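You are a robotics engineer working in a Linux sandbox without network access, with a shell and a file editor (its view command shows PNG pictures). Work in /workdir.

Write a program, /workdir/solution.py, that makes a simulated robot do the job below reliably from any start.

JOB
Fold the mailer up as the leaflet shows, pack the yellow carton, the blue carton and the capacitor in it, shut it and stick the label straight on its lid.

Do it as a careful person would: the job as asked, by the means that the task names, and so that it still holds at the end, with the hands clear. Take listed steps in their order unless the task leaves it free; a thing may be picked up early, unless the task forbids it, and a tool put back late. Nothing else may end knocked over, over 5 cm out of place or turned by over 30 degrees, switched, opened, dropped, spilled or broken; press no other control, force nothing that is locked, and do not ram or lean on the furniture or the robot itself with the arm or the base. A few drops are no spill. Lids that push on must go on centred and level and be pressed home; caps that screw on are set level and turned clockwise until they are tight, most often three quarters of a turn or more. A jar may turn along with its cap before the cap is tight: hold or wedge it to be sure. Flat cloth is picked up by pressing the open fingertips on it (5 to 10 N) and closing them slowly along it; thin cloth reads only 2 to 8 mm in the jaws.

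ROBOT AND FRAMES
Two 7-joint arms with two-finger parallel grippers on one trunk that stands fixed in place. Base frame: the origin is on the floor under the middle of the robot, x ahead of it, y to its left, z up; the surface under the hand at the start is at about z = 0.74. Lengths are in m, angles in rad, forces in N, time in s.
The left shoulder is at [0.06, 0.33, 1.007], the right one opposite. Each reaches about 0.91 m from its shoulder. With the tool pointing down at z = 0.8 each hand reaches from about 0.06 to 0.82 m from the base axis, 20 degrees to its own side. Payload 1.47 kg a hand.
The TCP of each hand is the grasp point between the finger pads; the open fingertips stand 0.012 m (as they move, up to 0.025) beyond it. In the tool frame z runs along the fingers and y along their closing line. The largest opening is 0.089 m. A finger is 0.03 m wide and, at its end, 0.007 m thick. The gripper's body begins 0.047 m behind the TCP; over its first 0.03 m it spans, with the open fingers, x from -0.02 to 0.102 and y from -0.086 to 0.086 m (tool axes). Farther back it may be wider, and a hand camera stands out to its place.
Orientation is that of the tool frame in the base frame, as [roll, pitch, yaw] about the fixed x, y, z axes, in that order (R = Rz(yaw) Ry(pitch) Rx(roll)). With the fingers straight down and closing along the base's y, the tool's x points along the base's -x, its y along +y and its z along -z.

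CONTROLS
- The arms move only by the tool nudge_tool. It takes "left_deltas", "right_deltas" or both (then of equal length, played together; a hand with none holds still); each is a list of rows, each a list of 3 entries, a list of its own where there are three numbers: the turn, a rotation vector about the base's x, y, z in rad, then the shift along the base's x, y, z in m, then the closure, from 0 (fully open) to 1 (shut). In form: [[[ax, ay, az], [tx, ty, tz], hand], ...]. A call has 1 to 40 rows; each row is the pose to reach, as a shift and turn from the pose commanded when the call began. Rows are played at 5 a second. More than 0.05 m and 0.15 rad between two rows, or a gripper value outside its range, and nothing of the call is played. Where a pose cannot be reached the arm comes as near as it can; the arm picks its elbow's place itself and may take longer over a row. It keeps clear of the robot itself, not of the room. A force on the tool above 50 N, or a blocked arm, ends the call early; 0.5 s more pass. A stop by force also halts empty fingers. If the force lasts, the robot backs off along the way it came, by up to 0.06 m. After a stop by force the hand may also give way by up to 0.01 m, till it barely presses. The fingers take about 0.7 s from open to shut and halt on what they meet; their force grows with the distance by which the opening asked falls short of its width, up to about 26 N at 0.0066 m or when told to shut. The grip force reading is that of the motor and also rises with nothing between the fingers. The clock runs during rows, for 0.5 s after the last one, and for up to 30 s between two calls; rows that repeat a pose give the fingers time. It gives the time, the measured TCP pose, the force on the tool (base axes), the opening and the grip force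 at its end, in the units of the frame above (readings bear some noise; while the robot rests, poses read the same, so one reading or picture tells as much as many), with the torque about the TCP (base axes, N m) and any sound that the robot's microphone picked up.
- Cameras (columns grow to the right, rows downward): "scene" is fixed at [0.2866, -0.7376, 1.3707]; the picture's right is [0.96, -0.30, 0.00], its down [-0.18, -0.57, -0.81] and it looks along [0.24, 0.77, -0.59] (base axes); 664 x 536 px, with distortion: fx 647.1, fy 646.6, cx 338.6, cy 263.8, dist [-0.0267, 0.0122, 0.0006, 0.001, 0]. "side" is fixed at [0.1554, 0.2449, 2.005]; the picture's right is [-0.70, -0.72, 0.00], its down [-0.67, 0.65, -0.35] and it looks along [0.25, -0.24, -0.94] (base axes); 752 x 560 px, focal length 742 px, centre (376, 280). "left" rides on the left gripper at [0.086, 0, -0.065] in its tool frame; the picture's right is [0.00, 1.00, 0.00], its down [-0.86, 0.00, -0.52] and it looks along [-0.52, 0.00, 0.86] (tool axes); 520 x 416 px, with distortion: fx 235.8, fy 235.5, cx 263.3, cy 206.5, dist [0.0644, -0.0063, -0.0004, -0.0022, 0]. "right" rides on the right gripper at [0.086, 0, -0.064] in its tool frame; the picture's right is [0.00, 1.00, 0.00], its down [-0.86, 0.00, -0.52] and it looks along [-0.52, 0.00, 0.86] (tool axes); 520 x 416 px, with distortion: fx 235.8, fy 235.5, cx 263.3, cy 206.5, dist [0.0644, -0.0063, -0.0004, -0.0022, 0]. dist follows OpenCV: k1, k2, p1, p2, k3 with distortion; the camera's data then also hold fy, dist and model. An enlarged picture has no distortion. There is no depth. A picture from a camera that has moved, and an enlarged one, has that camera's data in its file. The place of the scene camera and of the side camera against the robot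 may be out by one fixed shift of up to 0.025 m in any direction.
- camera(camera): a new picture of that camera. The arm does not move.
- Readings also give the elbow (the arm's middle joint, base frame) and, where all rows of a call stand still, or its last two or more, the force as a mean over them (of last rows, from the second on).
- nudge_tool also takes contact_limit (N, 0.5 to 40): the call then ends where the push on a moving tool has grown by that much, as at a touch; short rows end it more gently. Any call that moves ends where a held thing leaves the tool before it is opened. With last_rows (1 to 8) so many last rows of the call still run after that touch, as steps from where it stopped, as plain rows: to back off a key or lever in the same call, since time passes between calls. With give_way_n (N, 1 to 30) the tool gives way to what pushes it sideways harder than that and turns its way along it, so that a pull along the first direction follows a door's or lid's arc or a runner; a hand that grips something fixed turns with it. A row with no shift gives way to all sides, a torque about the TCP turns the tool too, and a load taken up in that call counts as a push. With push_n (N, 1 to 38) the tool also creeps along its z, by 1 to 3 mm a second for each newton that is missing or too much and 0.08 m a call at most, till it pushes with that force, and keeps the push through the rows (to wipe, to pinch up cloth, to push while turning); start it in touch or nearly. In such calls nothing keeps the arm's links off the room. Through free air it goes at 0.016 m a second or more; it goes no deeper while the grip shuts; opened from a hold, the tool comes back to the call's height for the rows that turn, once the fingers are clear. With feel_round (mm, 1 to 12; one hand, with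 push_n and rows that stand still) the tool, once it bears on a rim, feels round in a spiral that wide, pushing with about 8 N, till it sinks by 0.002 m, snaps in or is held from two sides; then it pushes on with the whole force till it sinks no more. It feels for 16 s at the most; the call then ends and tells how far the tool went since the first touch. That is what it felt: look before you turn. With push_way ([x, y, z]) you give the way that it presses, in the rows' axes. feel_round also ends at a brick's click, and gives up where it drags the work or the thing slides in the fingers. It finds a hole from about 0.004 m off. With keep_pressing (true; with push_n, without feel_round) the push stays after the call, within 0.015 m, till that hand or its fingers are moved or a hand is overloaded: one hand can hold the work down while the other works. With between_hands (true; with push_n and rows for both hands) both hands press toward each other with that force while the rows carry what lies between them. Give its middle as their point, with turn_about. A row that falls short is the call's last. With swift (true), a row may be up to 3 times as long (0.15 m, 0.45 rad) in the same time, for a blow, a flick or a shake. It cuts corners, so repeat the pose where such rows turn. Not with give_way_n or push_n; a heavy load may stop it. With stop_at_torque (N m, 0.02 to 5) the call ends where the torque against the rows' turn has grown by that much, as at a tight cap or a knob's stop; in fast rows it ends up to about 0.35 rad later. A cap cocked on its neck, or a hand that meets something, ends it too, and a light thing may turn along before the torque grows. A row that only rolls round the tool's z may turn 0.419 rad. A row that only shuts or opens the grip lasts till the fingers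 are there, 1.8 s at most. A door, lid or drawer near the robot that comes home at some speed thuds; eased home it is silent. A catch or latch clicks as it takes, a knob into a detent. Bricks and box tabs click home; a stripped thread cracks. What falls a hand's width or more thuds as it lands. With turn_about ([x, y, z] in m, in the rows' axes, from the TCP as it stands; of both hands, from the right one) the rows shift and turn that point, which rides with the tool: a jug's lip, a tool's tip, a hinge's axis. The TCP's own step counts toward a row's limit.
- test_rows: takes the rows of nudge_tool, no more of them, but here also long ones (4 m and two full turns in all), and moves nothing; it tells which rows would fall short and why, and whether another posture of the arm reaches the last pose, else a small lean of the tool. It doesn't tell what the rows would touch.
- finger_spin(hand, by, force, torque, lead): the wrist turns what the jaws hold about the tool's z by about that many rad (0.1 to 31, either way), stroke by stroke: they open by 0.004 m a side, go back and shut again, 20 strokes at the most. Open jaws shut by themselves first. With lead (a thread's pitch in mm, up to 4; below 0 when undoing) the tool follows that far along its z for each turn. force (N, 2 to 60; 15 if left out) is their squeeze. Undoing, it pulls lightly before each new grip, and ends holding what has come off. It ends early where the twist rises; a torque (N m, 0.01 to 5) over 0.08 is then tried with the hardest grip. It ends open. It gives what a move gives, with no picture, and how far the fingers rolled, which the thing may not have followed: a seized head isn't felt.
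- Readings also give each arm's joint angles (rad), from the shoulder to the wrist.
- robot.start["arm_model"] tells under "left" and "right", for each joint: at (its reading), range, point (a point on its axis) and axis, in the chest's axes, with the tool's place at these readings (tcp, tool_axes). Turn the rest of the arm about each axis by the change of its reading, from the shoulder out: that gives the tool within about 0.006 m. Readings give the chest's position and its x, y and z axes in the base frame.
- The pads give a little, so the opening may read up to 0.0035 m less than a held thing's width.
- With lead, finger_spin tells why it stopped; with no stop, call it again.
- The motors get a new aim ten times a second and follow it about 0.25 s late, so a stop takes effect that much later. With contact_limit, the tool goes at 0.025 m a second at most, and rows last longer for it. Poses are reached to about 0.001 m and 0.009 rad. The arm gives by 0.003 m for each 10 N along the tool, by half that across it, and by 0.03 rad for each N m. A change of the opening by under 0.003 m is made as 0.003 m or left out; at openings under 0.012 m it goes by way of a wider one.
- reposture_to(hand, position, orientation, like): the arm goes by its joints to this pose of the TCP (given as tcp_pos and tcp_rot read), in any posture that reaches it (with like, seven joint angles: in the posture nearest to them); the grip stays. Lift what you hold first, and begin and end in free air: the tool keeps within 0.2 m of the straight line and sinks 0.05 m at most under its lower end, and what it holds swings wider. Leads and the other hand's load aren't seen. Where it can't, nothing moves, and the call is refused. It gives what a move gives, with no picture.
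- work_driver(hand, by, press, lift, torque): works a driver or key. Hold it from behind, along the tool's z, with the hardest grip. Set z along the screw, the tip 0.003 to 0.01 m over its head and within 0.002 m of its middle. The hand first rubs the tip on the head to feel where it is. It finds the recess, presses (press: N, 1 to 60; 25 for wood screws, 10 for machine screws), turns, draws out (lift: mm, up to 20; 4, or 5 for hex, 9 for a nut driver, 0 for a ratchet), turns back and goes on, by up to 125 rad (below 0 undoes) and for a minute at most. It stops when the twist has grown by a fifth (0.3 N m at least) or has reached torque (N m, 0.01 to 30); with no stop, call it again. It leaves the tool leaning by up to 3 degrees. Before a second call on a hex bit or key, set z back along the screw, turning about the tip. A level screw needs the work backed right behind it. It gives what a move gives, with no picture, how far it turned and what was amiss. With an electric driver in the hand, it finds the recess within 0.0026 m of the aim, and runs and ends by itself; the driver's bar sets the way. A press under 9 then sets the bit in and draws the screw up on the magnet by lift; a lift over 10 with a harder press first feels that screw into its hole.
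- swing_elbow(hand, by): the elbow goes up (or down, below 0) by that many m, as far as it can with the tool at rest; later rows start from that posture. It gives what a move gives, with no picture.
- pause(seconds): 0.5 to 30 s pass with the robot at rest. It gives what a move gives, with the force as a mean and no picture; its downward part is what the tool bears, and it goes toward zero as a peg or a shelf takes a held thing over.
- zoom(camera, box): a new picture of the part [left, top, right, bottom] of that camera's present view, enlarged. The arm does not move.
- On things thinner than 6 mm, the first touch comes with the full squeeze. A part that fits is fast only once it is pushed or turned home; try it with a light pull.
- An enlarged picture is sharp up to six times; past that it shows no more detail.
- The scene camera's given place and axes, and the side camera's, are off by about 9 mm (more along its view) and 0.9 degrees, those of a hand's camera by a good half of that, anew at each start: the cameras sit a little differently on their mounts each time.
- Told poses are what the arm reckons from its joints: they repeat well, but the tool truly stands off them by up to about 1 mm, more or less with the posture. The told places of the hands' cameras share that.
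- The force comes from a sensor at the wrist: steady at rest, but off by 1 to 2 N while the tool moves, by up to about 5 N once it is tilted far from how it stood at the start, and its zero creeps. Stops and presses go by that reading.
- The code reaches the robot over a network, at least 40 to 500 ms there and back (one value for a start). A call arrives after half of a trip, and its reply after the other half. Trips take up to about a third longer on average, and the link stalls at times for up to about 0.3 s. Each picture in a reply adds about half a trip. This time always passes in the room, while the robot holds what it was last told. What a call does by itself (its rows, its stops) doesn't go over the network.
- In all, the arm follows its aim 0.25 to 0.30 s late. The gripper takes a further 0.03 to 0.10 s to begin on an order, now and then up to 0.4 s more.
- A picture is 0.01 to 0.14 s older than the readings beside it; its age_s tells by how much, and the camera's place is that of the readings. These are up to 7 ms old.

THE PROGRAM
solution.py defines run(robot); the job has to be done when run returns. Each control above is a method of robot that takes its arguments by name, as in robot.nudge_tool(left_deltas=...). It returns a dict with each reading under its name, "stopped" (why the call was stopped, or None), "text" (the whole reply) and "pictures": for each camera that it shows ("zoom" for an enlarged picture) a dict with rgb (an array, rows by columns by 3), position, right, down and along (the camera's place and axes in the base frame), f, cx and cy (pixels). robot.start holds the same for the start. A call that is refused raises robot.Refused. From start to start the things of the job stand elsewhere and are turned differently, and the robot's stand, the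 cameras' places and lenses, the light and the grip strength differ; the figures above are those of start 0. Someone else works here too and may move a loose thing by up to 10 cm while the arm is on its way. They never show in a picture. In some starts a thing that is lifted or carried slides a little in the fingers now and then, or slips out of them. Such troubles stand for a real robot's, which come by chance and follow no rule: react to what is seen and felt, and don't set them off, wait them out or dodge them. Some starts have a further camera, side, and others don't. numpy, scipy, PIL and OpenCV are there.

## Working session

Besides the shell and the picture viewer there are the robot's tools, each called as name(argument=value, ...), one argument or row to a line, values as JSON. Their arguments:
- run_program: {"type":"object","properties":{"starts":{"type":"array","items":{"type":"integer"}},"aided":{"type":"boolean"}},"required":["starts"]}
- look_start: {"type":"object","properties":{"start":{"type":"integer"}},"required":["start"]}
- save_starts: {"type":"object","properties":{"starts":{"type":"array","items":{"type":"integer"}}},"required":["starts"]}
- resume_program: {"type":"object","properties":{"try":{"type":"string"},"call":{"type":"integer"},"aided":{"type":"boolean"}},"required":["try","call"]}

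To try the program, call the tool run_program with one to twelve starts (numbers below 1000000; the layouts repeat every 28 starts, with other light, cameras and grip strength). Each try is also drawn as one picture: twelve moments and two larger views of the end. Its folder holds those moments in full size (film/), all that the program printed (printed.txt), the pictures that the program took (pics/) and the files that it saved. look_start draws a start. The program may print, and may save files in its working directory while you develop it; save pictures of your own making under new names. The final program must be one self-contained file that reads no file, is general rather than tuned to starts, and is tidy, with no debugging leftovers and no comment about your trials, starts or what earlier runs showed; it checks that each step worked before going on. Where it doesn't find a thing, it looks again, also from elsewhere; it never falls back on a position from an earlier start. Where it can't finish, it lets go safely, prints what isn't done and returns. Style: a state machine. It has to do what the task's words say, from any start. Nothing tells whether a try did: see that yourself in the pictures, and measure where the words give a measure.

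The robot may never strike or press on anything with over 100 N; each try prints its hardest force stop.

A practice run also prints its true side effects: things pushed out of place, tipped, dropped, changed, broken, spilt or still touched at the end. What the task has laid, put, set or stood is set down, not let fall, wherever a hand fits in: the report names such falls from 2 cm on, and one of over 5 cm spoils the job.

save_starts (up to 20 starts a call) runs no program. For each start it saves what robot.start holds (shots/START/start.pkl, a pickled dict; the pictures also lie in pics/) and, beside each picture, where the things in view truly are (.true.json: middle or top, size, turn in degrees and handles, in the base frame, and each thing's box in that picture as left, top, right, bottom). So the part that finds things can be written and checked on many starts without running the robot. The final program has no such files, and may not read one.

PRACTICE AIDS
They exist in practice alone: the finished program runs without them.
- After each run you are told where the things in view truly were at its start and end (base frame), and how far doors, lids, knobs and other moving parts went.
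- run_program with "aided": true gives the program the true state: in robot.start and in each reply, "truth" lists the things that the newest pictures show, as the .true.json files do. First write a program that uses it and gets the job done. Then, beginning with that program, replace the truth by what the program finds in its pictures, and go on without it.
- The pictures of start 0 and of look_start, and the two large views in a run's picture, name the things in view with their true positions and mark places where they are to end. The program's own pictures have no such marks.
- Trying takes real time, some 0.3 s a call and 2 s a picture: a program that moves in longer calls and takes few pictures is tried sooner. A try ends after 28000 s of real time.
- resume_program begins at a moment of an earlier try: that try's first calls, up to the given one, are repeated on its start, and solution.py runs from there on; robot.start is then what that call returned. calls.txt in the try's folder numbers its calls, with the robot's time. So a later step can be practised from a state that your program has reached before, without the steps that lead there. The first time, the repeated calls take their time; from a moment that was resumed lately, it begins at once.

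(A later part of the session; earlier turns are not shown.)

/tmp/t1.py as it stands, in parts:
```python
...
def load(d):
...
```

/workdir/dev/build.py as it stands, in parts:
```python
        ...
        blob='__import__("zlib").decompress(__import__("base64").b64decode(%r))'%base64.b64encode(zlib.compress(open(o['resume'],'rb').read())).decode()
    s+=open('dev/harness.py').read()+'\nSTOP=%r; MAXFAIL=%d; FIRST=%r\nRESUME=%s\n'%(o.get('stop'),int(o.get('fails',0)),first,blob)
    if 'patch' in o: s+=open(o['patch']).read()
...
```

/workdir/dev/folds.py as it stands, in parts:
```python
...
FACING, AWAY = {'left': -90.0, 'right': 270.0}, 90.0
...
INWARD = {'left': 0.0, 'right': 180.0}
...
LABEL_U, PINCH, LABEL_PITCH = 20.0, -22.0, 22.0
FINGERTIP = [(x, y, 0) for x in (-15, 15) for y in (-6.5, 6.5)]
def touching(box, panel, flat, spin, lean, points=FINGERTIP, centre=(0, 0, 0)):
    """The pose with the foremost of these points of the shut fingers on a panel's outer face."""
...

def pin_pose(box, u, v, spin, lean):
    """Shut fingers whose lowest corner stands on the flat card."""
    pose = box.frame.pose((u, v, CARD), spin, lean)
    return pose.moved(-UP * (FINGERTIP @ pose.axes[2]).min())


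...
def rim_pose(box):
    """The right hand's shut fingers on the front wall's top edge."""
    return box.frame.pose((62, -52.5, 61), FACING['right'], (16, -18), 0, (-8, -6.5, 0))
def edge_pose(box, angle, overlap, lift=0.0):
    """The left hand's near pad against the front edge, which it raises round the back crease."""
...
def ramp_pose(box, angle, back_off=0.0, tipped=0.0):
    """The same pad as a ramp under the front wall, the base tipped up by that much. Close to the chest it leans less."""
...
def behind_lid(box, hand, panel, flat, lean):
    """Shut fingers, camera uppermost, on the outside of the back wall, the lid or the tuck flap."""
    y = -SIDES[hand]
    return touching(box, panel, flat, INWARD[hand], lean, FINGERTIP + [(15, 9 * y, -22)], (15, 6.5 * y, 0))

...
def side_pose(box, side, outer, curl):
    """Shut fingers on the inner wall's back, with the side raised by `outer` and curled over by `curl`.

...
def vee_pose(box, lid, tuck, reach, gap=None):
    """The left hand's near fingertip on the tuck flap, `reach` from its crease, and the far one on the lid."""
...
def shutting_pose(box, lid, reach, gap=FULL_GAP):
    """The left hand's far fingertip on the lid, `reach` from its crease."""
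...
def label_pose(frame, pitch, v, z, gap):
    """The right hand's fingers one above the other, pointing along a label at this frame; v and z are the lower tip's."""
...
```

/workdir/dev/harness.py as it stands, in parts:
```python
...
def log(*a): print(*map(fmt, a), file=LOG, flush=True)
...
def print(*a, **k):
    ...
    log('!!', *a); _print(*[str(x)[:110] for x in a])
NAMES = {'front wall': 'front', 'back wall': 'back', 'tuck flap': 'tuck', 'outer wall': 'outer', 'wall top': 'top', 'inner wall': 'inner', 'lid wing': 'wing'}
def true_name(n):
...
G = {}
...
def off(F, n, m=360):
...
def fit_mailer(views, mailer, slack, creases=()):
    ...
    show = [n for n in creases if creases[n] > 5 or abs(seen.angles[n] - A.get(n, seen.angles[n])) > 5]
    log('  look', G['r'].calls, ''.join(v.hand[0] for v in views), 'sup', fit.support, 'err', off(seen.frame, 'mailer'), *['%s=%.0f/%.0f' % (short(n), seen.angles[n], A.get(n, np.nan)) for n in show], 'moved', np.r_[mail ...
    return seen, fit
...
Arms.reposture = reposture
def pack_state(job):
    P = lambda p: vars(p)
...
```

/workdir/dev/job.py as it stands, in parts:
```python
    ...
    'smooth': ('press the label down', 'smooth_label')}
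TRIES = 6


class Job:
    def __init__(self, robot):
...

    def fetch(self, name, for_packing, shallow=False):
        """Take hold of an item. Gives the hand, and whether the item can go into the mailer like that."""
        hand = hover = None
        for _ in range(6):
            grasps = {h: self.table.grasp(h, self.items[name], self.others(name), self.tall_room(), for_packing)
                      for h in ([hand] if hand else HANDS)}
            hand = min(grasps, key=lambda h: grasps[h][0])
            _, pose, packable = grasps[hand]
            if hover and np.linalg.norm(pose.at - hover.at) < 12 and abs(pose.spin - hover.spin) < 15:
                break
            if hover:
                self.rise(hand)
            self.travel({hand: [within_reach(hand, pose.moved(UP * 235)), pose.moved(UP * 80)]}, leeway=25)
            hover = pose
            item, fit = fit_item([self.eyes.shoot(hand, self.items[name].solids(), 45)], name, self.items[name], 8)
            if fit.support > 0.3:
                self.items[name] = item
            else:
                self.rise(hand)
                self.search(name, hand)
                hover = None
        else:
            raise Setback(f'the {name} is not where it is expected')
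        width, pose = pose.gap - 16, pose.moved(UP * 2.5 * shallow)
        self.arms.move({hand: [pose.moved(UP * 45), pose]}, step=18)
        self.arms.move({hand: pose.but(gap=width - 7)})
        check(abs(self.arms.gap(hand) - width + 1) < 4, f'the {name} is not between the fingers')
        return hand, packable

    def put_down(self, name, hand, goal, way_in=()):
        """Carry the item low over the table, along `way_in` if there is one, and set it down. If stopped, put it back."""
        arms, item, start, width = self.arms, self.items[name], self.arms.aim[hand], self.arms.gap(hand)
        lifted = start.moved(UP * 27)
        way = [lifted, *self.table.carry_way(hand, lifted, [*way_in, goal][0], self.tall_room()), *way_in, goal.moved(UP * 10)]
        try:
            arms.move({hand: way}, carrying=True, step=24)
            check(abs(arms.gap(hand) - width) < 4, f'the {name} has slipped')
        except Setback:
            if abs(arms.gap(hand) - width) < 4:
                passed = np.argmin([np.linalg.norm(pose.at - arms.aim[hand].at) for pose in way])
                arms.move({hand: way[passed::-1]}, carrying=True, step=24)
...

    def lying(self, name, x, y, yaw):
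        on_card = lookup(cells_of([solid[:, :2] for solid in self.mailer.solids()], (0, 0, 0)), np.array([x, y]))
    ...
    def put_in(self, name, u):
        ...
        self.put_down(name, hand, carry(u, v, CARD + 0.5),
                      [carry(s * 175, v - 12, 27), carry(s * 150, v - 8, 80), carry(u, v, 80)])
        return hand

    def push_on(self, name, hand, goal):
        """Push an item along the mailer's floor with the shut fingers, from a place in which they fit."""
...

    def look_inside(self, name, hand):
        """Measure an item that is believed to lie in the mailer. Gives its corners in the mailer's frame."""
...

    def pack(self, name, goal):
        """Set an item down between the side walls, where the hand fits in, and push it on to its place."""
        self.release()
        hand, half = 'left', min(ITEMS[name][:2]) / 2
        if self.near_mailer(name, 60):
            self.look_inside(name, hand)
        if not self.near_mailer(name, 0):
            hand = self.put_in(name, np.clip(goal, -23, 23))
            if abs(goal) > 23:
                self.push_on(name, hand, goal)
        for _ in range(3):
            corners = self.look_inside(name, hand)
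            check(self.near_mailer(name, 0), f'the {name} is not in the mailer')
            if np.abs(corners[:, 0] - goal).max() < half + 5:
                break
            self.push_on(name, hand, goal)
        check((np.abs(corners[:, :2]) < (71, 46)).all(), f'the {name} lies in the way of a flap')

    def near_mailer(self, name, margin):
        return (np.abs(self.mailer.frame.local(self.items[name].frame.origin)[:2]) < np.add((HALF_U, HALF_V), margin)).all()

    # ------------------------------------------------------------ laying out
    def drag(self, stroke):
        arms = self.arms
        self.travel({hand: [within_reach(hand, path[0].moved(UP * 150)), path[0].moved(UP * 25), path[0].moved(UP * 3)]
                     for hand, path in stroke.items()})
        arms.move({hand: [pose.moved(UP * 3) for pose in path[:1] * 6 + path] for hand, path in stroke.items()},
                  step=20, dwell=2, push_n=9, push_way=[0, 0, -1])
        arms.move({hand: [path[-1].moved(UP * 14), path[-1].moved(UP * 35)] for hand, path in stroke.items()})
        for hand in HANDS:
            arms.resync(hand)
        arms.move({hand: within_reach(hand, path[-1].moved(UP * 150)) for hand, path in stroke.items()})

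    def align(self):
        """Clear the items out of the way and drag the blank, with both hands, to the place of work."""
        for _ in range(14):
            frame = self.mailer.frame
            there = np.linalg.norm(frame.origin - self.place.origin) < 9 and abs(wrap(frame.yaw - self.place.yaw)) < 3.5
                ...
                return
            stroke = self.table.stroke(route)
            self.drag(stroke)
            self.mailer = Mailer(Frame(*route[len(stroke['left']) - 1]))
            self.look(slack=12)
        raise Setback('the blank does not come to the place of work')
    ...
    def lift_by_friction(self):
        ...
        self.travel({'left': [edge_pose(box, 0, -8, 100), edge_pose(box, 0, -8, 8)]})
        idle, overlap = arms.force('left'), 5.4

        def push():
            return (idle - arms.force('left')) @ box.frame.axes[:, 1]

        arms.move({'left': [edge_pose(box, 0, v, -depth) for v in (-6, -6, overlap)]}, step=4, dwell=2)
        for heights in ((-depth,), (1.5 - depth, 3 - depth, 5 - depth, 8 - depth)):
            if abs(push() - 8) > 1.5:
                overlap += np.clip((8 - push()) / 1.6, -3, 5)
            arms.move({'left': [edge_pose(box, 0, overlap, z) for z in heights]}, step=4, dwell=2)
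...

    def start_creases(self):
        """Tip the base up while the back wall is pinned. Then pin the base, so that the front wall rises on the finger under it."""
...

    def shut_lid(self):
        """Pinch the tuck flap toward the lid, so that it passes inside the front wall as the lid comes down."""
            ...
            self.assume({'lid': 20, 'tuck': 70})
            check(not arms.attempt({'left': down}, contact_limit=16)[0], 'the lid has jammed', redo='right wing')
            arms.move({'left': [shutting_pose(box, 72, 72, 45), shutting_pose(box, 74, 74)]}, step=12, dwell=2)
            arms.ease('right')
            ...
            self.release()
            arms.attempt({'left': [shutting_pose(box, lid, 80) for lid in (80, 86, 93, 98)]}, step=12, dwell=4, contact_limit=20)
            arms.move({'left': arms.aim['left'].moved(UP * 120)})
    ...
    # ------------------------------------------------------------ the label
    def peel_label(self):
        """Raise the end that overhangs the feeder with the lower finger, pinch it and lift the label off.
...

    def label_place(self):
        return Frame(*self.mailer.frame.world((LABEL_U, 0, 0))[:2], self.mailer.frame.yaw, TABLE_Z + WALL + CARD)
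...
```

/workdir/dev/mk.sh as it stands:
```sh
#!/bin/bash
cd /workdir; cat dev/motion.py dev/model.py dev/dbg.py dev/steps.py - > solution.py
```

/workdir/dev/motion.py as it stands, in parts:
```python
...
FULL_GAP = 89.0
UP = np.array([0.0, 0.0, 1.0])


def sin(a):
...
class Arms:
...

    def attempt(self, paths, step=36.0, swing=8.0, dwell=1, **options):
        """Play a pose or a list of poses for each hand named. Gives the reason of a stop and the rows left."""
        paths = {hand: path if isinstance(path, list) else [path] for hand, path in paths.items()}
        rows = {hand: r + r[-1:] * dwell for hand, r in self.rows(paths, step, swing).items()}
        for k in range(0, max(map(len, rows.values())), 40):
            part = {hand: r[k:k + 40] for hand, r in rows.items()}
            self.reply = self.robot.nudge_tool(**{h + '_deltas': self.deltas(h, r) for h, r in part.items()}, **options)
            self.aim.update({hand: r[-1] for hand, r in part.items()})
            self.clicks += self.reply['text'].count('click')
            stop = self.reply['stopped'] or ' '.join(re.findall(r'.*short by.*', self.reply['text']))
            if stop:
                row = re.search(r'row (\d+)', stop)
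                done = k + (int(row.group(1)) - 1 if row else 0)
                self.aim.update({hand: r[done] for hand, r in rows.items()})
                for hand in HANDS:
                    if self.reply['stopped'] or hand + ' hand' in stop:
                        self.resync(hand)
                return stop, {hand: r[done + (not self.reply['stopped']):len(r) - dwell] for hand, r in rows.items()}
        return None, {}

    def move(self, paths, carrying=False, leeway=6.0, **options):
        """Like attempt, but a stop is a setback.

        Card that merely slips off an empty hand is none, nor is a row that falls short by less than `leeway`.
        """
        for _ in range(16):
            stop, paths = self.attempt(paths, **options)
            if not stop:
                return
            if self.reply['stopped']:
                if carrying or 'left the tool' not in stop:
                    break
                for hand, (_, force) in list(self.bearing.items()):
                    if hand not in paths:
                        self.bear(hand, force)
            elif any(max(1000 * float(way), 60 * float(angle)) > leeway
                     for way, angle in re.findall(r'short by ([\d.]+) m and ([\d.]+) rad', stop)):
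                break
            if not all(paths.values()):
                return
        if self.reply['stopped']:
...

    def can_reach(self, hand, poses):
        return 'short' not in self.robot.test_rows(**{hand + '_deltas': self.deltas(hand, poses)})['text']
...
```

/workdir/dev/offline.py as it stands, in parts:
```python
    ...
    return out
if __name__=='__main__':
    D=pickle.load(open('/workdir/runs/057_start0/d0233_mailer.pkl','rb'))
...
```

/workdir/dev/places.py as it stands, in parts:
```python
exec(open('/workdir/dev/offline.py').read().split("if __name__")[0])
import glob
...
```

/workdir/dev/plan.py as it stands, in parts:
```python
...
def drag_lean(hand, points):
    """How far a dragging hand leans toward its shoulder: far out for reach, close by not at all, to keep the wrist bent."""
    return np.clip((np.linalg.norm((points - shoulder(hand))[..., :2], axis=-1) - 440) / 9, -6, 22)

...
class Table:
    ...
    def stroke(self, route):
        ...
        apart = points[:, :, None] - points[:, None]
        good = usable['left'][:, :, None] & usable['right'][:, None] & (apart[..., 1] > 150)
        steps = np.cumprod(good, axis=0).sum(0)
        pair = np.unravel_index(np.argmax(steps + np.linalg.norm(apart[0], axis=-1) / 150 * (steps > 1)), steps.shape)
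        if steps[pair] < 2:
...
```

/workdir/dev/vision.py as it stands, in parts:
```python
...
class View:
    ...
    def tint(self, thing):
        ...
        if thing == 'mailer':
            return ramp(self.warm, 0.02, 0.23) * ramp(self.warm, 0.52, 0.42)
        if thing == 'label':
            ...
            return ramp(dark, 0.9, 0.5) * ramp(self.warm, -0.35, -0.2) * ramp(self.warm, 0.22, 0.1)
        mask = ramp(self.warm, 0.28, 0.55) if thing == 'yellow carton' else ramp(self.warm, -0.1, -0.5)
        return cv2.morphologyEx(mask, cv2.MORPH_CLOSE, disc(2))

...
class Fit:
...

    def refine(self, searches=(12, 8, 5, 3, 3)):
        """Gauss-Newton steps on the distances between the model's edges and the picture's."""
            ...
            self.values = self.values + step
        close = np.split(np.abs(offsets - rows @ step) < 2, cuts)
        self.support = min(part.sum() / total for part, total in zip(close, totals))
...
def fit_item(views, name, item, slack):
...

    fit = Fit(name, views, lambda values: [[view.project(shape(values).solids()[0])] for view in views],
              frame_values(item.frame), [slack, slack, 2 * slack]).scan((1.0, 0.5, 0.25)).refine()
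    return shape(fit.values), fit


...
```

```bash
cd /workdir && for s in 12 1 3; do grep -a 'lift_by\|start_creases\|^!! crease' runs/067_start$s/log.txt | sed -E 's/ J\[[-0-9,]*\]//g' | cut -c1-200; echo; done
```

```text
  . 78 t158 lift_by_friction l [-30.4,-119.5,8.5] [0.1,0.1,0.2] g88.9 r [18.6,84.5,3.1] [-0.4,-2.1,26.1] g0.0 | M [-2.1,0.6,0.4] 
  . 79 t160 lift_by_friction l [-30.6,-109.1,0.2] [-0.4,-7,1.8] g88.9 r [18.6,84.5,3.1] [-0.5,-1.7,25.8] g0.0 | M [-2.1,0.6,0.4] 
  . 80 t161 lift_by_friction l [-30.7,-109.1,0.2] [-0.4,-7.5,2] g88.9 r [18.6,84.6,3.1] [-0.6,-1.6,25.8] g0.0 | M [-2.1,0.6,0.4] 
  . 81 t163 lift_by_friction l [-30.5,-108.9,7.3] [-0.9,-5.8,-0.2] g88.9 r [18.7,84.7,3.1] [-0.5,-1.8,25.9] g0.0 | B=2 M [-3,0.9,0.4] 
  . 82 t169 lift_by_friction l [-30.4,-93.7,9.2] [-1,0.3,-0.3] g88.9 r [18.6,85.6,3.1] [-0.8,-0.4,25.5] g0.0 | M [-2.8,1.9,0.4] 
  . 84 t174 start_creases r [41.3,-4.7,6.2] [1.1,-0.7,7.5] g0.0 | M [-3.5,3.1,0.4] 
  . 86 t182 start_creases l [-30.2,-108.5,107.5] [-0.6,0.7,-0.7] g88.9 r [41.3,-4.7,6] [-0.6,-0,26.2] g0.0 | M [-3.2,4.1,0.4] 
!! crease: the walls have not stayed up
  . 99 t210 lift_by_friction l [-30.3,-119.2,8.6] [-0.1,-0.2,-0.2] g88.9 r [18.5,84.4,3.1] [0.4,-0,26.1] g0.0 | M [-3,2.6,0.5] 
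  . 100 t212 lift_by_friction l [-30.3,-107.7,0.3] [-0.4,-3.5,0.2] g88.9 r [18.5,84.5,3.1] [0.2,0.3,25.8] g0.0 | M [-3,2.6,0.5] 
  . 101 t213 lift_by_friction l [-30.3,-107.5,0.3] [-1,-10.2,3.7] g89.3 r [18.5,84.5,3.1] [0,0.7,25.5] g0.0 | M [-3,2.6,0.5] 
  . 102 t215 lift_by_friction l [-30.4,-106.9,7.5] [-0.4,-6.5,0.2] g88.9 r [18.5,84.6,3.1] [0,0.7,25.6] g0.0 | B=5 M [-3,2.6,0.5] 
  . 103 t221 lift_by_friction l [-30.9,-93.3,9] [-0.5,1,-0.7] g88.9 r [18.5,84.8,3.1] [-0.3,1.4,25.4] g0.0 | B=15 Rout=3 Lout=3 M [-2.8,3.5,-0.5] 
  . 105 t226 start_creases r [41.3,-4.7,7.1] [0.3,-0.5,8.6] g0.0 | F=12 Lout=0 M [-5.2,6.9,-2.5] 
  . 107 t233 start_creases l [-30.4,-110.1,107.9] [-0.3,1.1,-1] g88.9 r [41.1,-4.3,6] [-1,0.8,27.3] g0.0 | F=26 M [-5,7.9,-2.5] 

  . 32 t62 lift_by_friction l [-29.9,-119.1,8] [-0.3,0.1,0.2] g88.7 r [18.6,85.5,3.4] [-0.4,-0.3,26.5] g0.0 | 
  . 33 t65 lift_by_friction l [-29.4,-108.6,-4.7] [-0.9,-5.9,2] g89.9 r [18.6,85.5,3.4] [-0.5,-0.1,26.4] g0.0 | 
  . 34 t66 lift_by_friction l [-29.4,-108.6,-4.6] [-1.6,-7.5,3.5] g89.9 r [18.6,85.5,3.4] [-0.6,0,26.2] g0.0 | 
  . 35 t68 lift_by_friction l [-29.6,-108.6,2] [-0.8,-6.3,-0.1] g88.7 r [18.6,85.6,3.4] [-0.6,0.1,26.2] g0.0 | B=2 
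  . 36 t75 lift_by_friction l [-29.4,-92.3,9.2] [-0.3,-0,0.2] g88.7 r [18.6,87,4] [-1.5,2.1,25.4] g0.0 | B=14 Lout=3 Rout=3 M [-1.4,3.5,-0.5] 
  . 38 t81 start_creases r [41,-5.1,10] [0.5,-1,7.4] g0.0 | F=10 Lout=0 M [-1.5,4.5,-1.5] 
  . 40 t88 start_creases l [-29.5,-109.2,107.7] [-0.5,-0,0] g88.7 r [40.9,-4.6,7] [-1.6,1.2,25.8] g0.0 | F=27 M [-1.6,5.5,-1.5] 

  . 59 t115 lift_by_friction l [-30.6,-118.5,7.3] [-0.1,-0,-0.2] g88.8 r [18.1,85.6,3.6] [1.9,-0.1,25.9] g0.0 | 
  . 60 t117 lift_by_friction l [-29.8,-110.1,0.2] [-1.6,-8.5,4.6] g89.2 r [18.1,85.7,3.6] [1.7,0.3,25.4] g0.0 | 
  . 61 t119 lift_by_friction l [-29.8,-110,0.2] [-1.6,-8.5,4.5] g89.2 r [18.1,85.7,3.6] [1.7,0.3,25.4] g0.0 | 
  . 62 t120 lift_by_friction l [-29.9,-109.7,5.4] [-1.5,-6.8,-0.4] g88.8 r [18.1,85.8,3.6] [1.7,0.3,25.4] g0.0 | M [-1.9,0.3,-0.5] 
  . 63 t126 lift_by_friction l [-30.5,-92,8.8] [-1.3,0.4,-1] g88.8 r [18.2,86.6,3.6] [1.2,1.7,24.7] g0.0 | B=13 Lout=3 Rout=3 M [-2,2.3,-0.5] 
  . 65 t132 start_creases r [40.4,-4.3,9.6] [0.9,-0.8,7.7] g0.0 | F=11 Lout=1 M [-2,3.3,-1.5] 
  . 67 t138 start_creases l [-30.6,-108.6,107] [-1.5,0.5,-0.9] g88.8 r [40.4,-4.2,6.4] [-1.3,-0.4,26.9] g0.0 | F=28 M [-2,3.3,-1.5] 
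```

```bash
cd /workdir && cp -r dev dev_bak_067 && python3 - <<'E'
import re
def sub(f,a,b,n=1):
    s=open(f).read(); assert s.count(a)>=1,(f,a); assert n!=1 or s.count(a)==1,(f,a,s.count(a)); open(f,'w').write(s.replace(a,b))
M='dev/motion.py'
s=open(M).read(); i=s.index('    def attempt('); j=s.index('    def can_reach(')
s=s[:i]+'''    def attempt(self, paths, step=36.0, swing=8.0, dwell=1, **options):
        """Play a list of poses for each hand named. Gives the reason of a stop and the rows that are left."""
        rows = self.rows(paths, step, swing)
        count = max(map(len, rows.values()))
        for k in range(0, count + dwell, 40):
            part = {hand: (r + r[-1:] * dwell)[k:k + 40] for hand, r in rows.items()}
            self.reply = self.robot.nudge_tool(**{h + '_deltas': self.deltas(h, r) for h, r in part.items()}, **options)
            self.aim.update({hand: r[-1] for hand, r in part.items()})
            self.clicks += self.reply['text'].count('click')
            stop = self.reply['stopped'] or ' '.join(re.findall(r'.*short by.*', self.reply['text']))
            if stop:
                row = re.search(r'row (\\d+)', stop)
                done = min(k + (int(row.group(1)) if row else 1), count) - 1
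                self.aim.update({hand: r[done] for hand, r in rows.items()})
                for hand in HANDS:
                    if hand + ' hand' in stop or self.reply['stopped'] and (hand in paths or LEFT_TOOL not in stop):
                        self.resync(hand)
                return stop, {hand: r[done + (not self.reply['stopped']):] for hand, r in rows.items()}
        return None, {}

    def move(self, paths, carrying=False, leeway=6.0, **options):
        """Move each hand named to a pose or through a list of poses. Tells whether a touch has ended the move.

        Any other stop is a setback, but for card that slips off an empty hand, or a row that is short by under `leeway`.
        """
        paths = {hand: path if isinstance(path, list) else [path] for hand, path in paths.items()}
        for _ in range(16):
            stop, paths = self.attempt(paths, **options)
            if not stop or TOUCHED in stop:
                return bool(stop)
            if self.reply['stopped'] and (carrying or LEFT_TOOL not in stop):
                self.bearing.clear()
                break
            if any(max(1000 * float(way), 60 * float(angle)) > leeway
                   for way, angle in re.findall(r'short by ([\\d.]+) m and ([\\d.]+) rad', stop)):
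                break
            if not all(paths.values()):
                return False
        raise Setback(stop)

'''+s[j:]
s=s.replace("UP = np.array([0.0, 0.0, 1.0])\n","UP = np.array([0.0, 0.0, 1.0])\nLEFT_TOOL, TOUCHED = 'left the tool', 'as much as was asked'\n")
open(M,'w').write(s)

V='dev/vision.py'
sub(V,"return ramp(self.warm, 0.02, 0.23) * ramp(self.warm, 0.52, 0.42)","return ramp(self.warm, 0.02, 0.23) * ramp(self.green, 0.3, 0.2)")
sub(V,"        mask = ramp(self.warm, 0.28, 0.55) if thing == 'yellow carton' else ramp(self.warm, -0.1, -0.5)\n",
"""        yellow = ramp(self.green, 0.07, 0.27) * ramp(self.warm, 0.1, 0.3)
        mask = yellow if thing == 'yellow carton' else ramp(self.warm, -0.1, -0.5)
""")
sub(V,"searches=(12, 8, 5, 3, 3)","searches=(12, 8, 5, 4, 4)")
sub(V,"np.abs(offsets - rows @ step) < 2, cuts","np.abs(offsets - rows @ step) < 2.8, cuts")
sub(V,"""    fit = Fit(name, views, lambda values: [[view.project(shape(values).solids()[0])] for view in views],
              frame_values(item.frame), [slack, slack, 2 * slack]).scan((1.0, 0.5, 0.25)).refine()
    return shape(fit.values), fit
""","""    fits = [Fit(name, views, lambda values: [[view.project(shape(values).solids()[0])] for view in views],
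                np.add(frame_values(item.frame), (0, 0, askew)), [slack, slack, 2 * slack]).scan((1.0, 0.5, 0.25)).refine()
            for askew in ((0, 60, -60) if name == 'capacitor' else (0,))]
    fit = max(fits, key=lambda fit: fit.support + 0.1 * (fit is fits[0]))
    return shape(fit.values), fit
""")

P='dev/plan.py'
sub(P,'''    """How far a dragging hand leans toward its shoulder: far out for reach, close by not at all, to keep the wrist bent."""
    return np.clip((np.linalg.norm((points - shoulder(hand))[..., :2], axis=-1) - 440) / 9, -6, 22)''',
'''    """How far a dragging hand leans toward its shoulder, for reach. Close by it leans away, so that it does not dig in."""
    return np.interp(np.linalg.norm((points - shoulder(hand))[..., :2], axis=-1), [400, 600, 720], [-20, 0, 22])''')
sub(P,"(apart[..., 1] > 150)\n","(apart[..., 1] > 150)\n        good[np.abs(route[:, 2] - route[0, 2]) > 40] = False\n")

F='dev/folds.py'
sub(F,'''def pin_pose(box, u, v, spin, lean):
    """Shut fingers whose lowest corner stands on the flat card."""
    pose = box.frame.pose((u, v, CARD), spin, lean)
    return pose.moved(-UP * (FINGERTIP @ pose.axes[2]).min())
''','''def off_table(pose):
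    """The pose, raised if need be until the shut fingertips are as high above the table as the card is thick."""
    lowest = pose.at[2] + ((FINGERTIP - pose.point) @ pose.axes[2]).min()
    return pose.moved(UP * lack(lowest, TABLE_Z + CARD))


def pin_pose(box, u, v, spin, lean):
    """Shut fingers whose lowest corner stands on the flat card."""
    return off_table(box.frame.pose((u, v, 0), spin, lean))
''')
sub(F,"return touching(box, panel, flat, INWARD[hand], lean, FINGERTIP + [(15, 9 * y, -22)], (15, 6.5 * y, 0))",
      "return off_table(touching(box, panel, flat, INWARD[hand], lean, FINGERTIP + [(15, 9 * y, -22)], (15, 6.5 * y, 0)))")

J='dev/job.py'
s=open(J).read()
def rep(start,end,new):
    global s
    i=s.index(start); j=s.index(end,i); s=s[:i]+new+s[j:]
rep("    def fetch(","    def lying(",'''    def fetch(self, name, for_packing, shallow=False):
        """Take hold of an item. Gives the hand, and whether the item can go into the mailer like that."""
        hands = HANDS
        for _ in range(5):
            believed = self.items[name]
            grasps = {h: self.table.grasp(h, believed, self.others(name), self.tall_room(), for_packing) for h in hands}
            hand = min(grasps, key=lambda h: grasps[h][0])
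            (_, pose, packable), hands = grasps[hand], [hand]
            self.travel({hand: [within_reach(hand, pose.moved(UP * 235)), pose.moved(UP * 80)]}, leeway=25)
            self.items[name], fit = fit_item([self.eyes.shoot(hand, believed.solids(), 45)], name, believed, 8)
            shift, swing = np.split(np.subtract(frame_values(self.items[name].frame), frame_values(believed.frame)), [2])
            if fit.support > 0.35 and np.linalg.norm(shift) < 14 and abs(swing) < 15:
                break
            self.rise(hand)
            if fit.support <= 0.35:
                self.search(name, hand)
        else:
            raise Setback(f'the {name} is not where it is expected')
        width, pose = pose.gap - 16, pose.turned(UP * swing, pose.at).moved([*shift, 2.5 * shallow])
        self.arms.move({hand: pose.moved(UP * 32)}, step=18)
        check(not self.arms.move({hand: pose}, step=5, contact_limit=8), f'a finger has met something at the {name}')
        self.arms.move({hand: pose.but(gap=width - 7)})
        check(abs(self.arms.gap(hand) - width + 1) < 4, f'the {name} is not between the fingers')
        return hand, packable

    def put_down(self, name, hand, goal, way_in=()):
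        """Carry the item low over the table, along `way_in` if there is one, and set it down. If stopped, put it back."""
        arms, item, start, width = self.arms, self.items[name], self.arms.aim[hand], self.arms.gap(hand)
        lifted = start.moved(UP * 27)
        way = [lifted, *self.table.carry_way(hand, lifted, [*way_in, goal][0], self.tall_room()), *way_in]
        try:
            arms.move({hand: way}, carrying=True, step=24)
            check(abs(arms.gap(hand) - width) < 4, f'the {name} has slipped')
            arms.move({hand: goal}, step=5, contact_limit=5)
            check(arms.aim[hand].at[2] < goal.at[2] + 12, f'something is in the way of the {name}')
        except Setback:
            if abs(arms.gap(hand) - width) < 4:
                passed = np.argmin([np.linalg.norm(pose.at - arms.aim[hand].at) for pose in way])
                arms.move({hand: way[passed::-1]}, carrying=True, step=24)
                arms.move({hand: start}, step=5, contact_limit=5)
            raise
        finally:
            end = arms.aim[hand]
            self.items[name] = self.lying(name, *end.at[:2], item.frame.yaw + end.spin - start.spin)
        arms.move({hand: end.but(gap=width + 6)})
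        arms.move({hand: arms.aim[hand].moved(UP * 32)}, step=12)

''')
s=s.replace("carry(s * 150, v - 8, 80), carry(u, v, 80)])","carry(s * 150, v - 8, 80), carry(u, v, 80), carry(u, v, 68)])")
rep("    def push_on(","    def look_inside(",'''    def reach_in(self, hand, path, **options):
        """Take the shut fingers into the mailer and along a path of points in its frame."""
        poses = [self.mailer.frame.pose(at, FACING[hand], (0, -6 - max(at[1], 0))) for at in path]
        if self.arms.aim[hand].at[2] > TABLE_Z + 100:
            self.travel({hand: [poses[0].moved(self.along(0, -25, 180))]})
        self.arms.move({hand: poses[0].moved(UP * 28)}, step=15)
        check(not self.arms.move({hand: poses[0]}, step=5, contact_limit=6), 'there is no room for the fingers in the mailer')
        self.arms.move({hand: poses}, step=6, **options)
        self.arms.resync(hand)
        self.arms.move({hand: poses[-1].moved(UP * 30)}, step=15)

    def shift_item(self, name, hand, goal):
        """Push an item toward a side wall, which also squares it. Any other way, draw it by its top."""
        frame, item = self.mailer.frame, self.items[name]
        corners = frame.local(item.solids()[0])
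        (u, v, _), way = corners.mean(0), np.sign(goal)
        if abs(goal) > 23 and way * (goal - u) > -2 and np.abs(corners[:, 1]).max() < ROOM_INSIDE[1]:
            start, end = u - way * (np.ptp(corners[:, 0]) / 2 + 14), goal - way * (min(item.size[:2]) / 2 + 6.5)
            self.reach_in(hand, [(a, np.clip(v - 2, -20, 6), 14) for a in (start, end, end - 5 * way)])
        else:
            top, v, near = CARD + item.size[2] + 4, 0.0, np.clip(v, -20, 6) - v
            self.reach_in(hand, [(u, corners[:, 1].mean() + near, top)] * 6 + [(goal, near, top)], push_n=3, push_way=[0, 0, -1])
        self.items[name] = self.lying(name, *frame.world((goal, v, 0))[:2], item.frame.yaw)

''')
rep("    def pack(","    def near_mailer(",'''    def pack(self, name, goal):
        """Set an item down between the side walls, where the hand fits in, and push it on to its place."""
        self.release()
        hand, half = 'left', min(ITEMS[name][:2]) / 2
        if self.near_mailer(name, 60):
            self.look_inside(name, hand)
        if not self.near_mailer(name, 0):
            hand = self.put_in(name, np.clip(goal, -23, 23))
            if abs(goal) > 23:
                self.shift_item(name, hand, goal)
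        for _ in range(4):
            corners = self.look_inside(name, hand)
            check(self.near_mailer(name, 0), f'the {name} is not in the mailer')
            leaves_room = abs(goal) < 23 or (np.sign(goal) * corners[:, 0]).min() > abs(goal) - half - 4
            if leaves_room and (np.abs(corners[:, :2]) < ROOM_INSIDE).all():
                return
            self.shift_item(name, hand, goal)
        raise Setback(f'the {name} lies in the way')

''')
s=s.replace("TRIES = 6\n","TRIES = 6\n# How far from the mailer's middle the items may reach without meeting a wing or the tuck flap.\nROOM_INSIDE = 71.0, 46.0\n")
rep("    def drag(","    def align(",'''    def drag(self, stroke):
        """Press both hands on the blank and draw them along their paths. Gives the number of the last pose reached."""
        arms = self.arms
        self.travel({hand: [within_reach(hand, path[0].moved(UP * 150)), path[0].moved(UP * 25), path[0].moved(UP * 3)]
                     for hand, path in stroke.items()})
        arms.attempt({hand: [pose.moved(UP * 3) for pose in path[:1] * 6 + path] for hand, path in stroke.items()},
                     step=20, dwell=2, push_n=9, push_way=[0, 0, -1])
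        last = np.argmin(sum(np.linalg.norm([pose.at - arms.aim[hand].at for pose in path], axis=1) for hand, path in stroke.items()))
        arms.move({hand: [path[last].moved(UP * 14), path[last].moved(UP * 35)] for hand, path in stroke.items()})
        for hand in HANDS:
            arms.resync(hand)
        arms.move({hand: within_reach(hand, path[last].moved(UP * 150)) for hand, path in stroke.items()})
        return last

''')
s=s.replace("        for _ in range(14):\n            frame = self.mailer.frame","        for _ in range(20):\n            frame = self.mailer.frame")
s=s.replace("""            stroke = self.table.stroke(route)
            self.drag(stroke)
            self.mailer = Mailer(Frame(*route[len(stroke['left']) - 1]))
""","""            self.mailer = Mailer(Frame(*route[self.drag(self.table.stroke(route))]))
""")
rep("        idle, overlap = arms.force('left'), 5.4","    def start_creases(",'''        idle, overlap = arms.force('left'), 5.4
        arms.move({'left': [edge_pose(box, 0, v, -depth) for v in (-6, -6, overlap)]}, step=4, dwell=2)
        overlap += np.clip((10.5 - (idle - arms.force('left')) @ box.frame.axes[:, 1]) / 1.8, -3, 5.5)
        arms.move({'left': edge_pose(box, 0, -2, -depth)}, step=4)
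        press = [edge_pose(box, 0, v, z - depth) for v, z in [(1, 0), (4, 0)] + [(overlap, z) for z in (0, 0, 0, 1.5, 3, 5, 8)]]
        lift = [edge_pose(box, a, overlap * (1 - 0.6 * sin(a) ** 2), -depth) for a in (*range(6, 47, 5), 46, 46, 37, 29, 22)]
        arms.move({'left': press + lift + [edge_pose(box, 22, -14), ramp_pose(box, 25, 30), ramp_pose(box, 12, 22), ramp_pose(box, 12)]})

''')
s=s.replace("""            check(not arms.attempt({'left': down}, contact_limit=16)[0], 'the lid has jammed', redo='right wing')
""","""            if arms.move({'left': down}, contact_limit=16):
                self.reopen(down)
                raise Setback('the lid has jammed', redo='right wing')
""")
s=s.replace("arms.attempt({'left': [shutting_pose(box, lid, 80)","arms.move({'left': [shutting_pose(box, lid, 80)")
s=s.replace("    def shut_lid(self):",'''    def reopen(self, way_down):
        """Take the pinched lid back up the way it came, and on until it will stay upright."""
        arms = self.arms
        passed = np.argmin([np.linalg.norm(pose.at - arms.aim['left'].at) for pose in way_down])
        arms.move({'left': way_down[passed::-1] + [vee_pose(self.mailer, lid, 128, 36) for lid in (0, -10, -10, -10)]})
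        arms.move({'left': vee_pose(self.mailer, 5, 80, 40, FULL_GAP)})
        self.assume({'lid': 5, 'tuck': 70})

    def shut_lid(self):''')
rep("    def peel_label(","    def label_place(",'''    def peeling(self, pitch):
        """The way in to the label, the pose under it, the pinch and the way up, with the fingers at this pitch."""
        feeder, depth = self.label.frame, max(11.5 * sin(pitch) / cos(pitch), 10)
        gap = max((depth + 9) / cos(pitch), 30)
        under = label_pose(feeder, pitch, -30, -depth, gap)
        return ([label_pose(feeder, 70, -70, 120, gap), under.moved(-55 * under.axes[:, 2])], [under],
                [label_pose(feeder, pitch, PINCH, 2, g) for g in (gap, 12, 0)],
                [label_pose(feeder, pitch, PINCH + v, z, 0) for v, z in ((1, 10), (3, 25), (0, 60), (0, 110))])

    def plan_peeling(self):
        """Find a posture of the arm, and the flattest pitch, in which the label gets from the feeder onto the lid."""
        ready = self.resting('right', self.label.frame.yaw + 180, 30)
        laying = [label_pose(self.label_place(), LABEL_PITCH, PINCH + v, z, 0) for v, z in ((0, 85), (0, 5), (-55, 20), (-70, 105))]
        self.travel({'right': [self.resting('right', self.arms.aim['right'].spin, 30)]})
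        for elbow in (0, 1, -1):
            self.arms.reposture('right', ready, elbow)
            for pitch in (LABEL_PITCH, 33, 45, 53, 60):
                if self.arms.can_reach('right', sum(self.peeling(pitch), []) + laying):
                    return self.peeling(pitch)
        raise Setback('the arm does not reach the label')

    def peel_label(self):
        """Raise the end that overhangs the feeder with the lower finger, pinch it and lift the label off."""
        arms = self.arms
        self.look_at_label()
        way_in, under, pinch, way_up = self.plan_peeling()
        arms.move({'right': way_in})
        arms.move({'right': under}, step=15)
        arms.move({'right': pinch}, step=3, dwell=3)
        check(0.12 < arms.gap('right') < 3.5, 'the label is not between the fingers')
        arms.move({'right': way_up[:-1]}, carrying=True, step=4)
        arms.move({'right': way_up[-1]}, carrying=True, step=20)

''')
open(J,'w').write(s)
H='dev/harness.py'
sub(H,"def pack_state(job):","""_cr = Arms.can_reach
def can_reach(self, hand, poses):
    t = self.robot.test_rows(**{hand + '_deltas': self.deltas(hand, poses)})['text']
    log('  reach', G['r'].calls, len(poses), t.replace('\\n', ' ')[:220]); return 'short' not in t
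Arms.can_reach = can_reach
def pack_state(job):""")
E
cat > dev/regress.py <<'E'
"""regress.py item|mailer RUNGLOB : refit the dumped pictures with the present code"""
exec(open('/workdir/dev/offline.py').read().split("if __name__")[0])
import glob
NAMES = {'front wall': 'front', 'back wall': 'back', 'tuck flap': 'tuck', 'outer wall': 'outer', 'wall top': 'top', 'inner wall': 'inner', 'lid wing': 'wing'}
def true_name(n):
    n = n[7:]
    for k, v in NAMES.items(): n = n.replace(k, v)
    return n
kind=sys.argv[1]; rows=[]
for f in sorted(sum((glob.glob('/workdir/runs/%s*/d*_%s.pkl'%(p,kind)) for p in sys.argv[2:]),[])):
    D=pickle.load(open(f,'rb')); n=D.get('name','mailer')
    if n not in D['T'] or 'views' not in D: continue
    t=D['T'][n]; T=Frame(1000*t['centre'][0],1000*t['centre'][1],t['yaw']); V=views_of(D['views']); extra=''
    if kind=='item':
        seen,fit=fit_item(V,n,Item(Frame(*D['frame']),D['size']),D['slack']); m=90 if n[0]=='b' else 180
    else:
        if D['slack']>20: continue
        seen,fit=fit_mailer(V,Mailer(Frame(*D['frame']),D['angles']),D['slack'],D['creases']); m=360
        A={true_name(k):x['now'] for k,x in D['T'].items() if 'now' in x}
        extra=' '.join('%s=%.0f/%.0f'%(k,seen.angles[k],A[k]) for k in D['creases'] if k in A and D['creases'][k]>10 and abs(seen.angles[k]-A[k])>7)
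    e=np.r_[T.local(seen.frame.origin)[:2],(seen.frame.yaw-T.yaw+m/2)%m-m/2]
    rows.append((n,len(V),fit.support,*np.abs(e)))
    if np.abs(e).max()>3 or extra or (fit.support<.6 and len(V)<3): print(f[14:],n,len(V),'sup %.2f'%fit.support,e.round(1),extra)
for n in set(r[0] for r in rows):
    a=np.array([r[2:] for r in rows if r[0]==n and r[1]<3]); print(n,len(a),'median',np.median(a,0).round(2))
E
python3 dev/regress.py item 067 | grep -v 'start9/d01'
```

```text
067_start1/d0224_item.pkl yellow carton 1 sup 0.53 [-0.3  2.4 -0.3] 
067_start1/d0255_item.pkl capacitor 1 sup 0.80 [-0.6 -3.4  0.9] 
067_start12/d0275_item.pkl yellow carton 1 sup 0.46 [-0.7 -0.7 -0.3] 
067_start12/d0284_item.pkl yellow carton 1 sup 0.45 [2.2 1.1 0.8] 
067_start12/d0297_item.pkl yellow carton 2 sup 0.50 [-2.   5.1  0.8] 
067_start2/d0017_item.pkl capacitor 1 sup 0.45 [-0.8 -0.  -0.1] 
067_start21/d0039_item.pkl blue carton 1 sup 0.00 [-76.8   7.   10.5] 
067_start21/d0057_item.pkl capacitor 1 sup 0.48 [2.7 0.4 0.6] 
067_start3/d0035_item.pkl capacitor 1 sup 0.45 [-1.5 -0.6 -0.8] 
067_start3/d0215_item.pkl yellow carton 1 sup 1.00 [-3.1  0.9 -0. ] 
067_start3/d0247_item.pkl capacitor 1 sup 0.52 [-1.7 -0.6  0.3] 
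067_start3/d0258_item.pkl capacitor 1 sup 0.25 [ 7.3 -1.3 -0. ] 
067_start3/d0269_item.pkl capacitor 1 sup 0.21 [ 7.7 -1.3 -0.3] 
067_start3/d0280_item.pkl capacitor 1 sup 0.49 [-2.1 -0.6  0.5] 
067_start9/d0013_item.pkl capacitor 4 sup 0.00 [  8.7  -6.3 -89. ] 
067_start9/d0075_item.pkl capacitor 1 sup 0.55 [ 1.3 -1.8 -0.5] 
067_start9/d0087_item.pkl capacitor 1 sup 0.59 [ 1.2  2.2 -0.2] 
067_start9/d0097_item.pkl capacitor 1 sup 0.53 [ 1.4  1.8 -0.2] 
blue carton 12 median [0.87 0.42 1.17 0.33]
yellow carton 13 median [0.95 2.   0.91 0.32]
capacitor 34 median [0.63 1.42 1.14 0.52]
label 9 median [1.   1.13 0.63 0.26]
```

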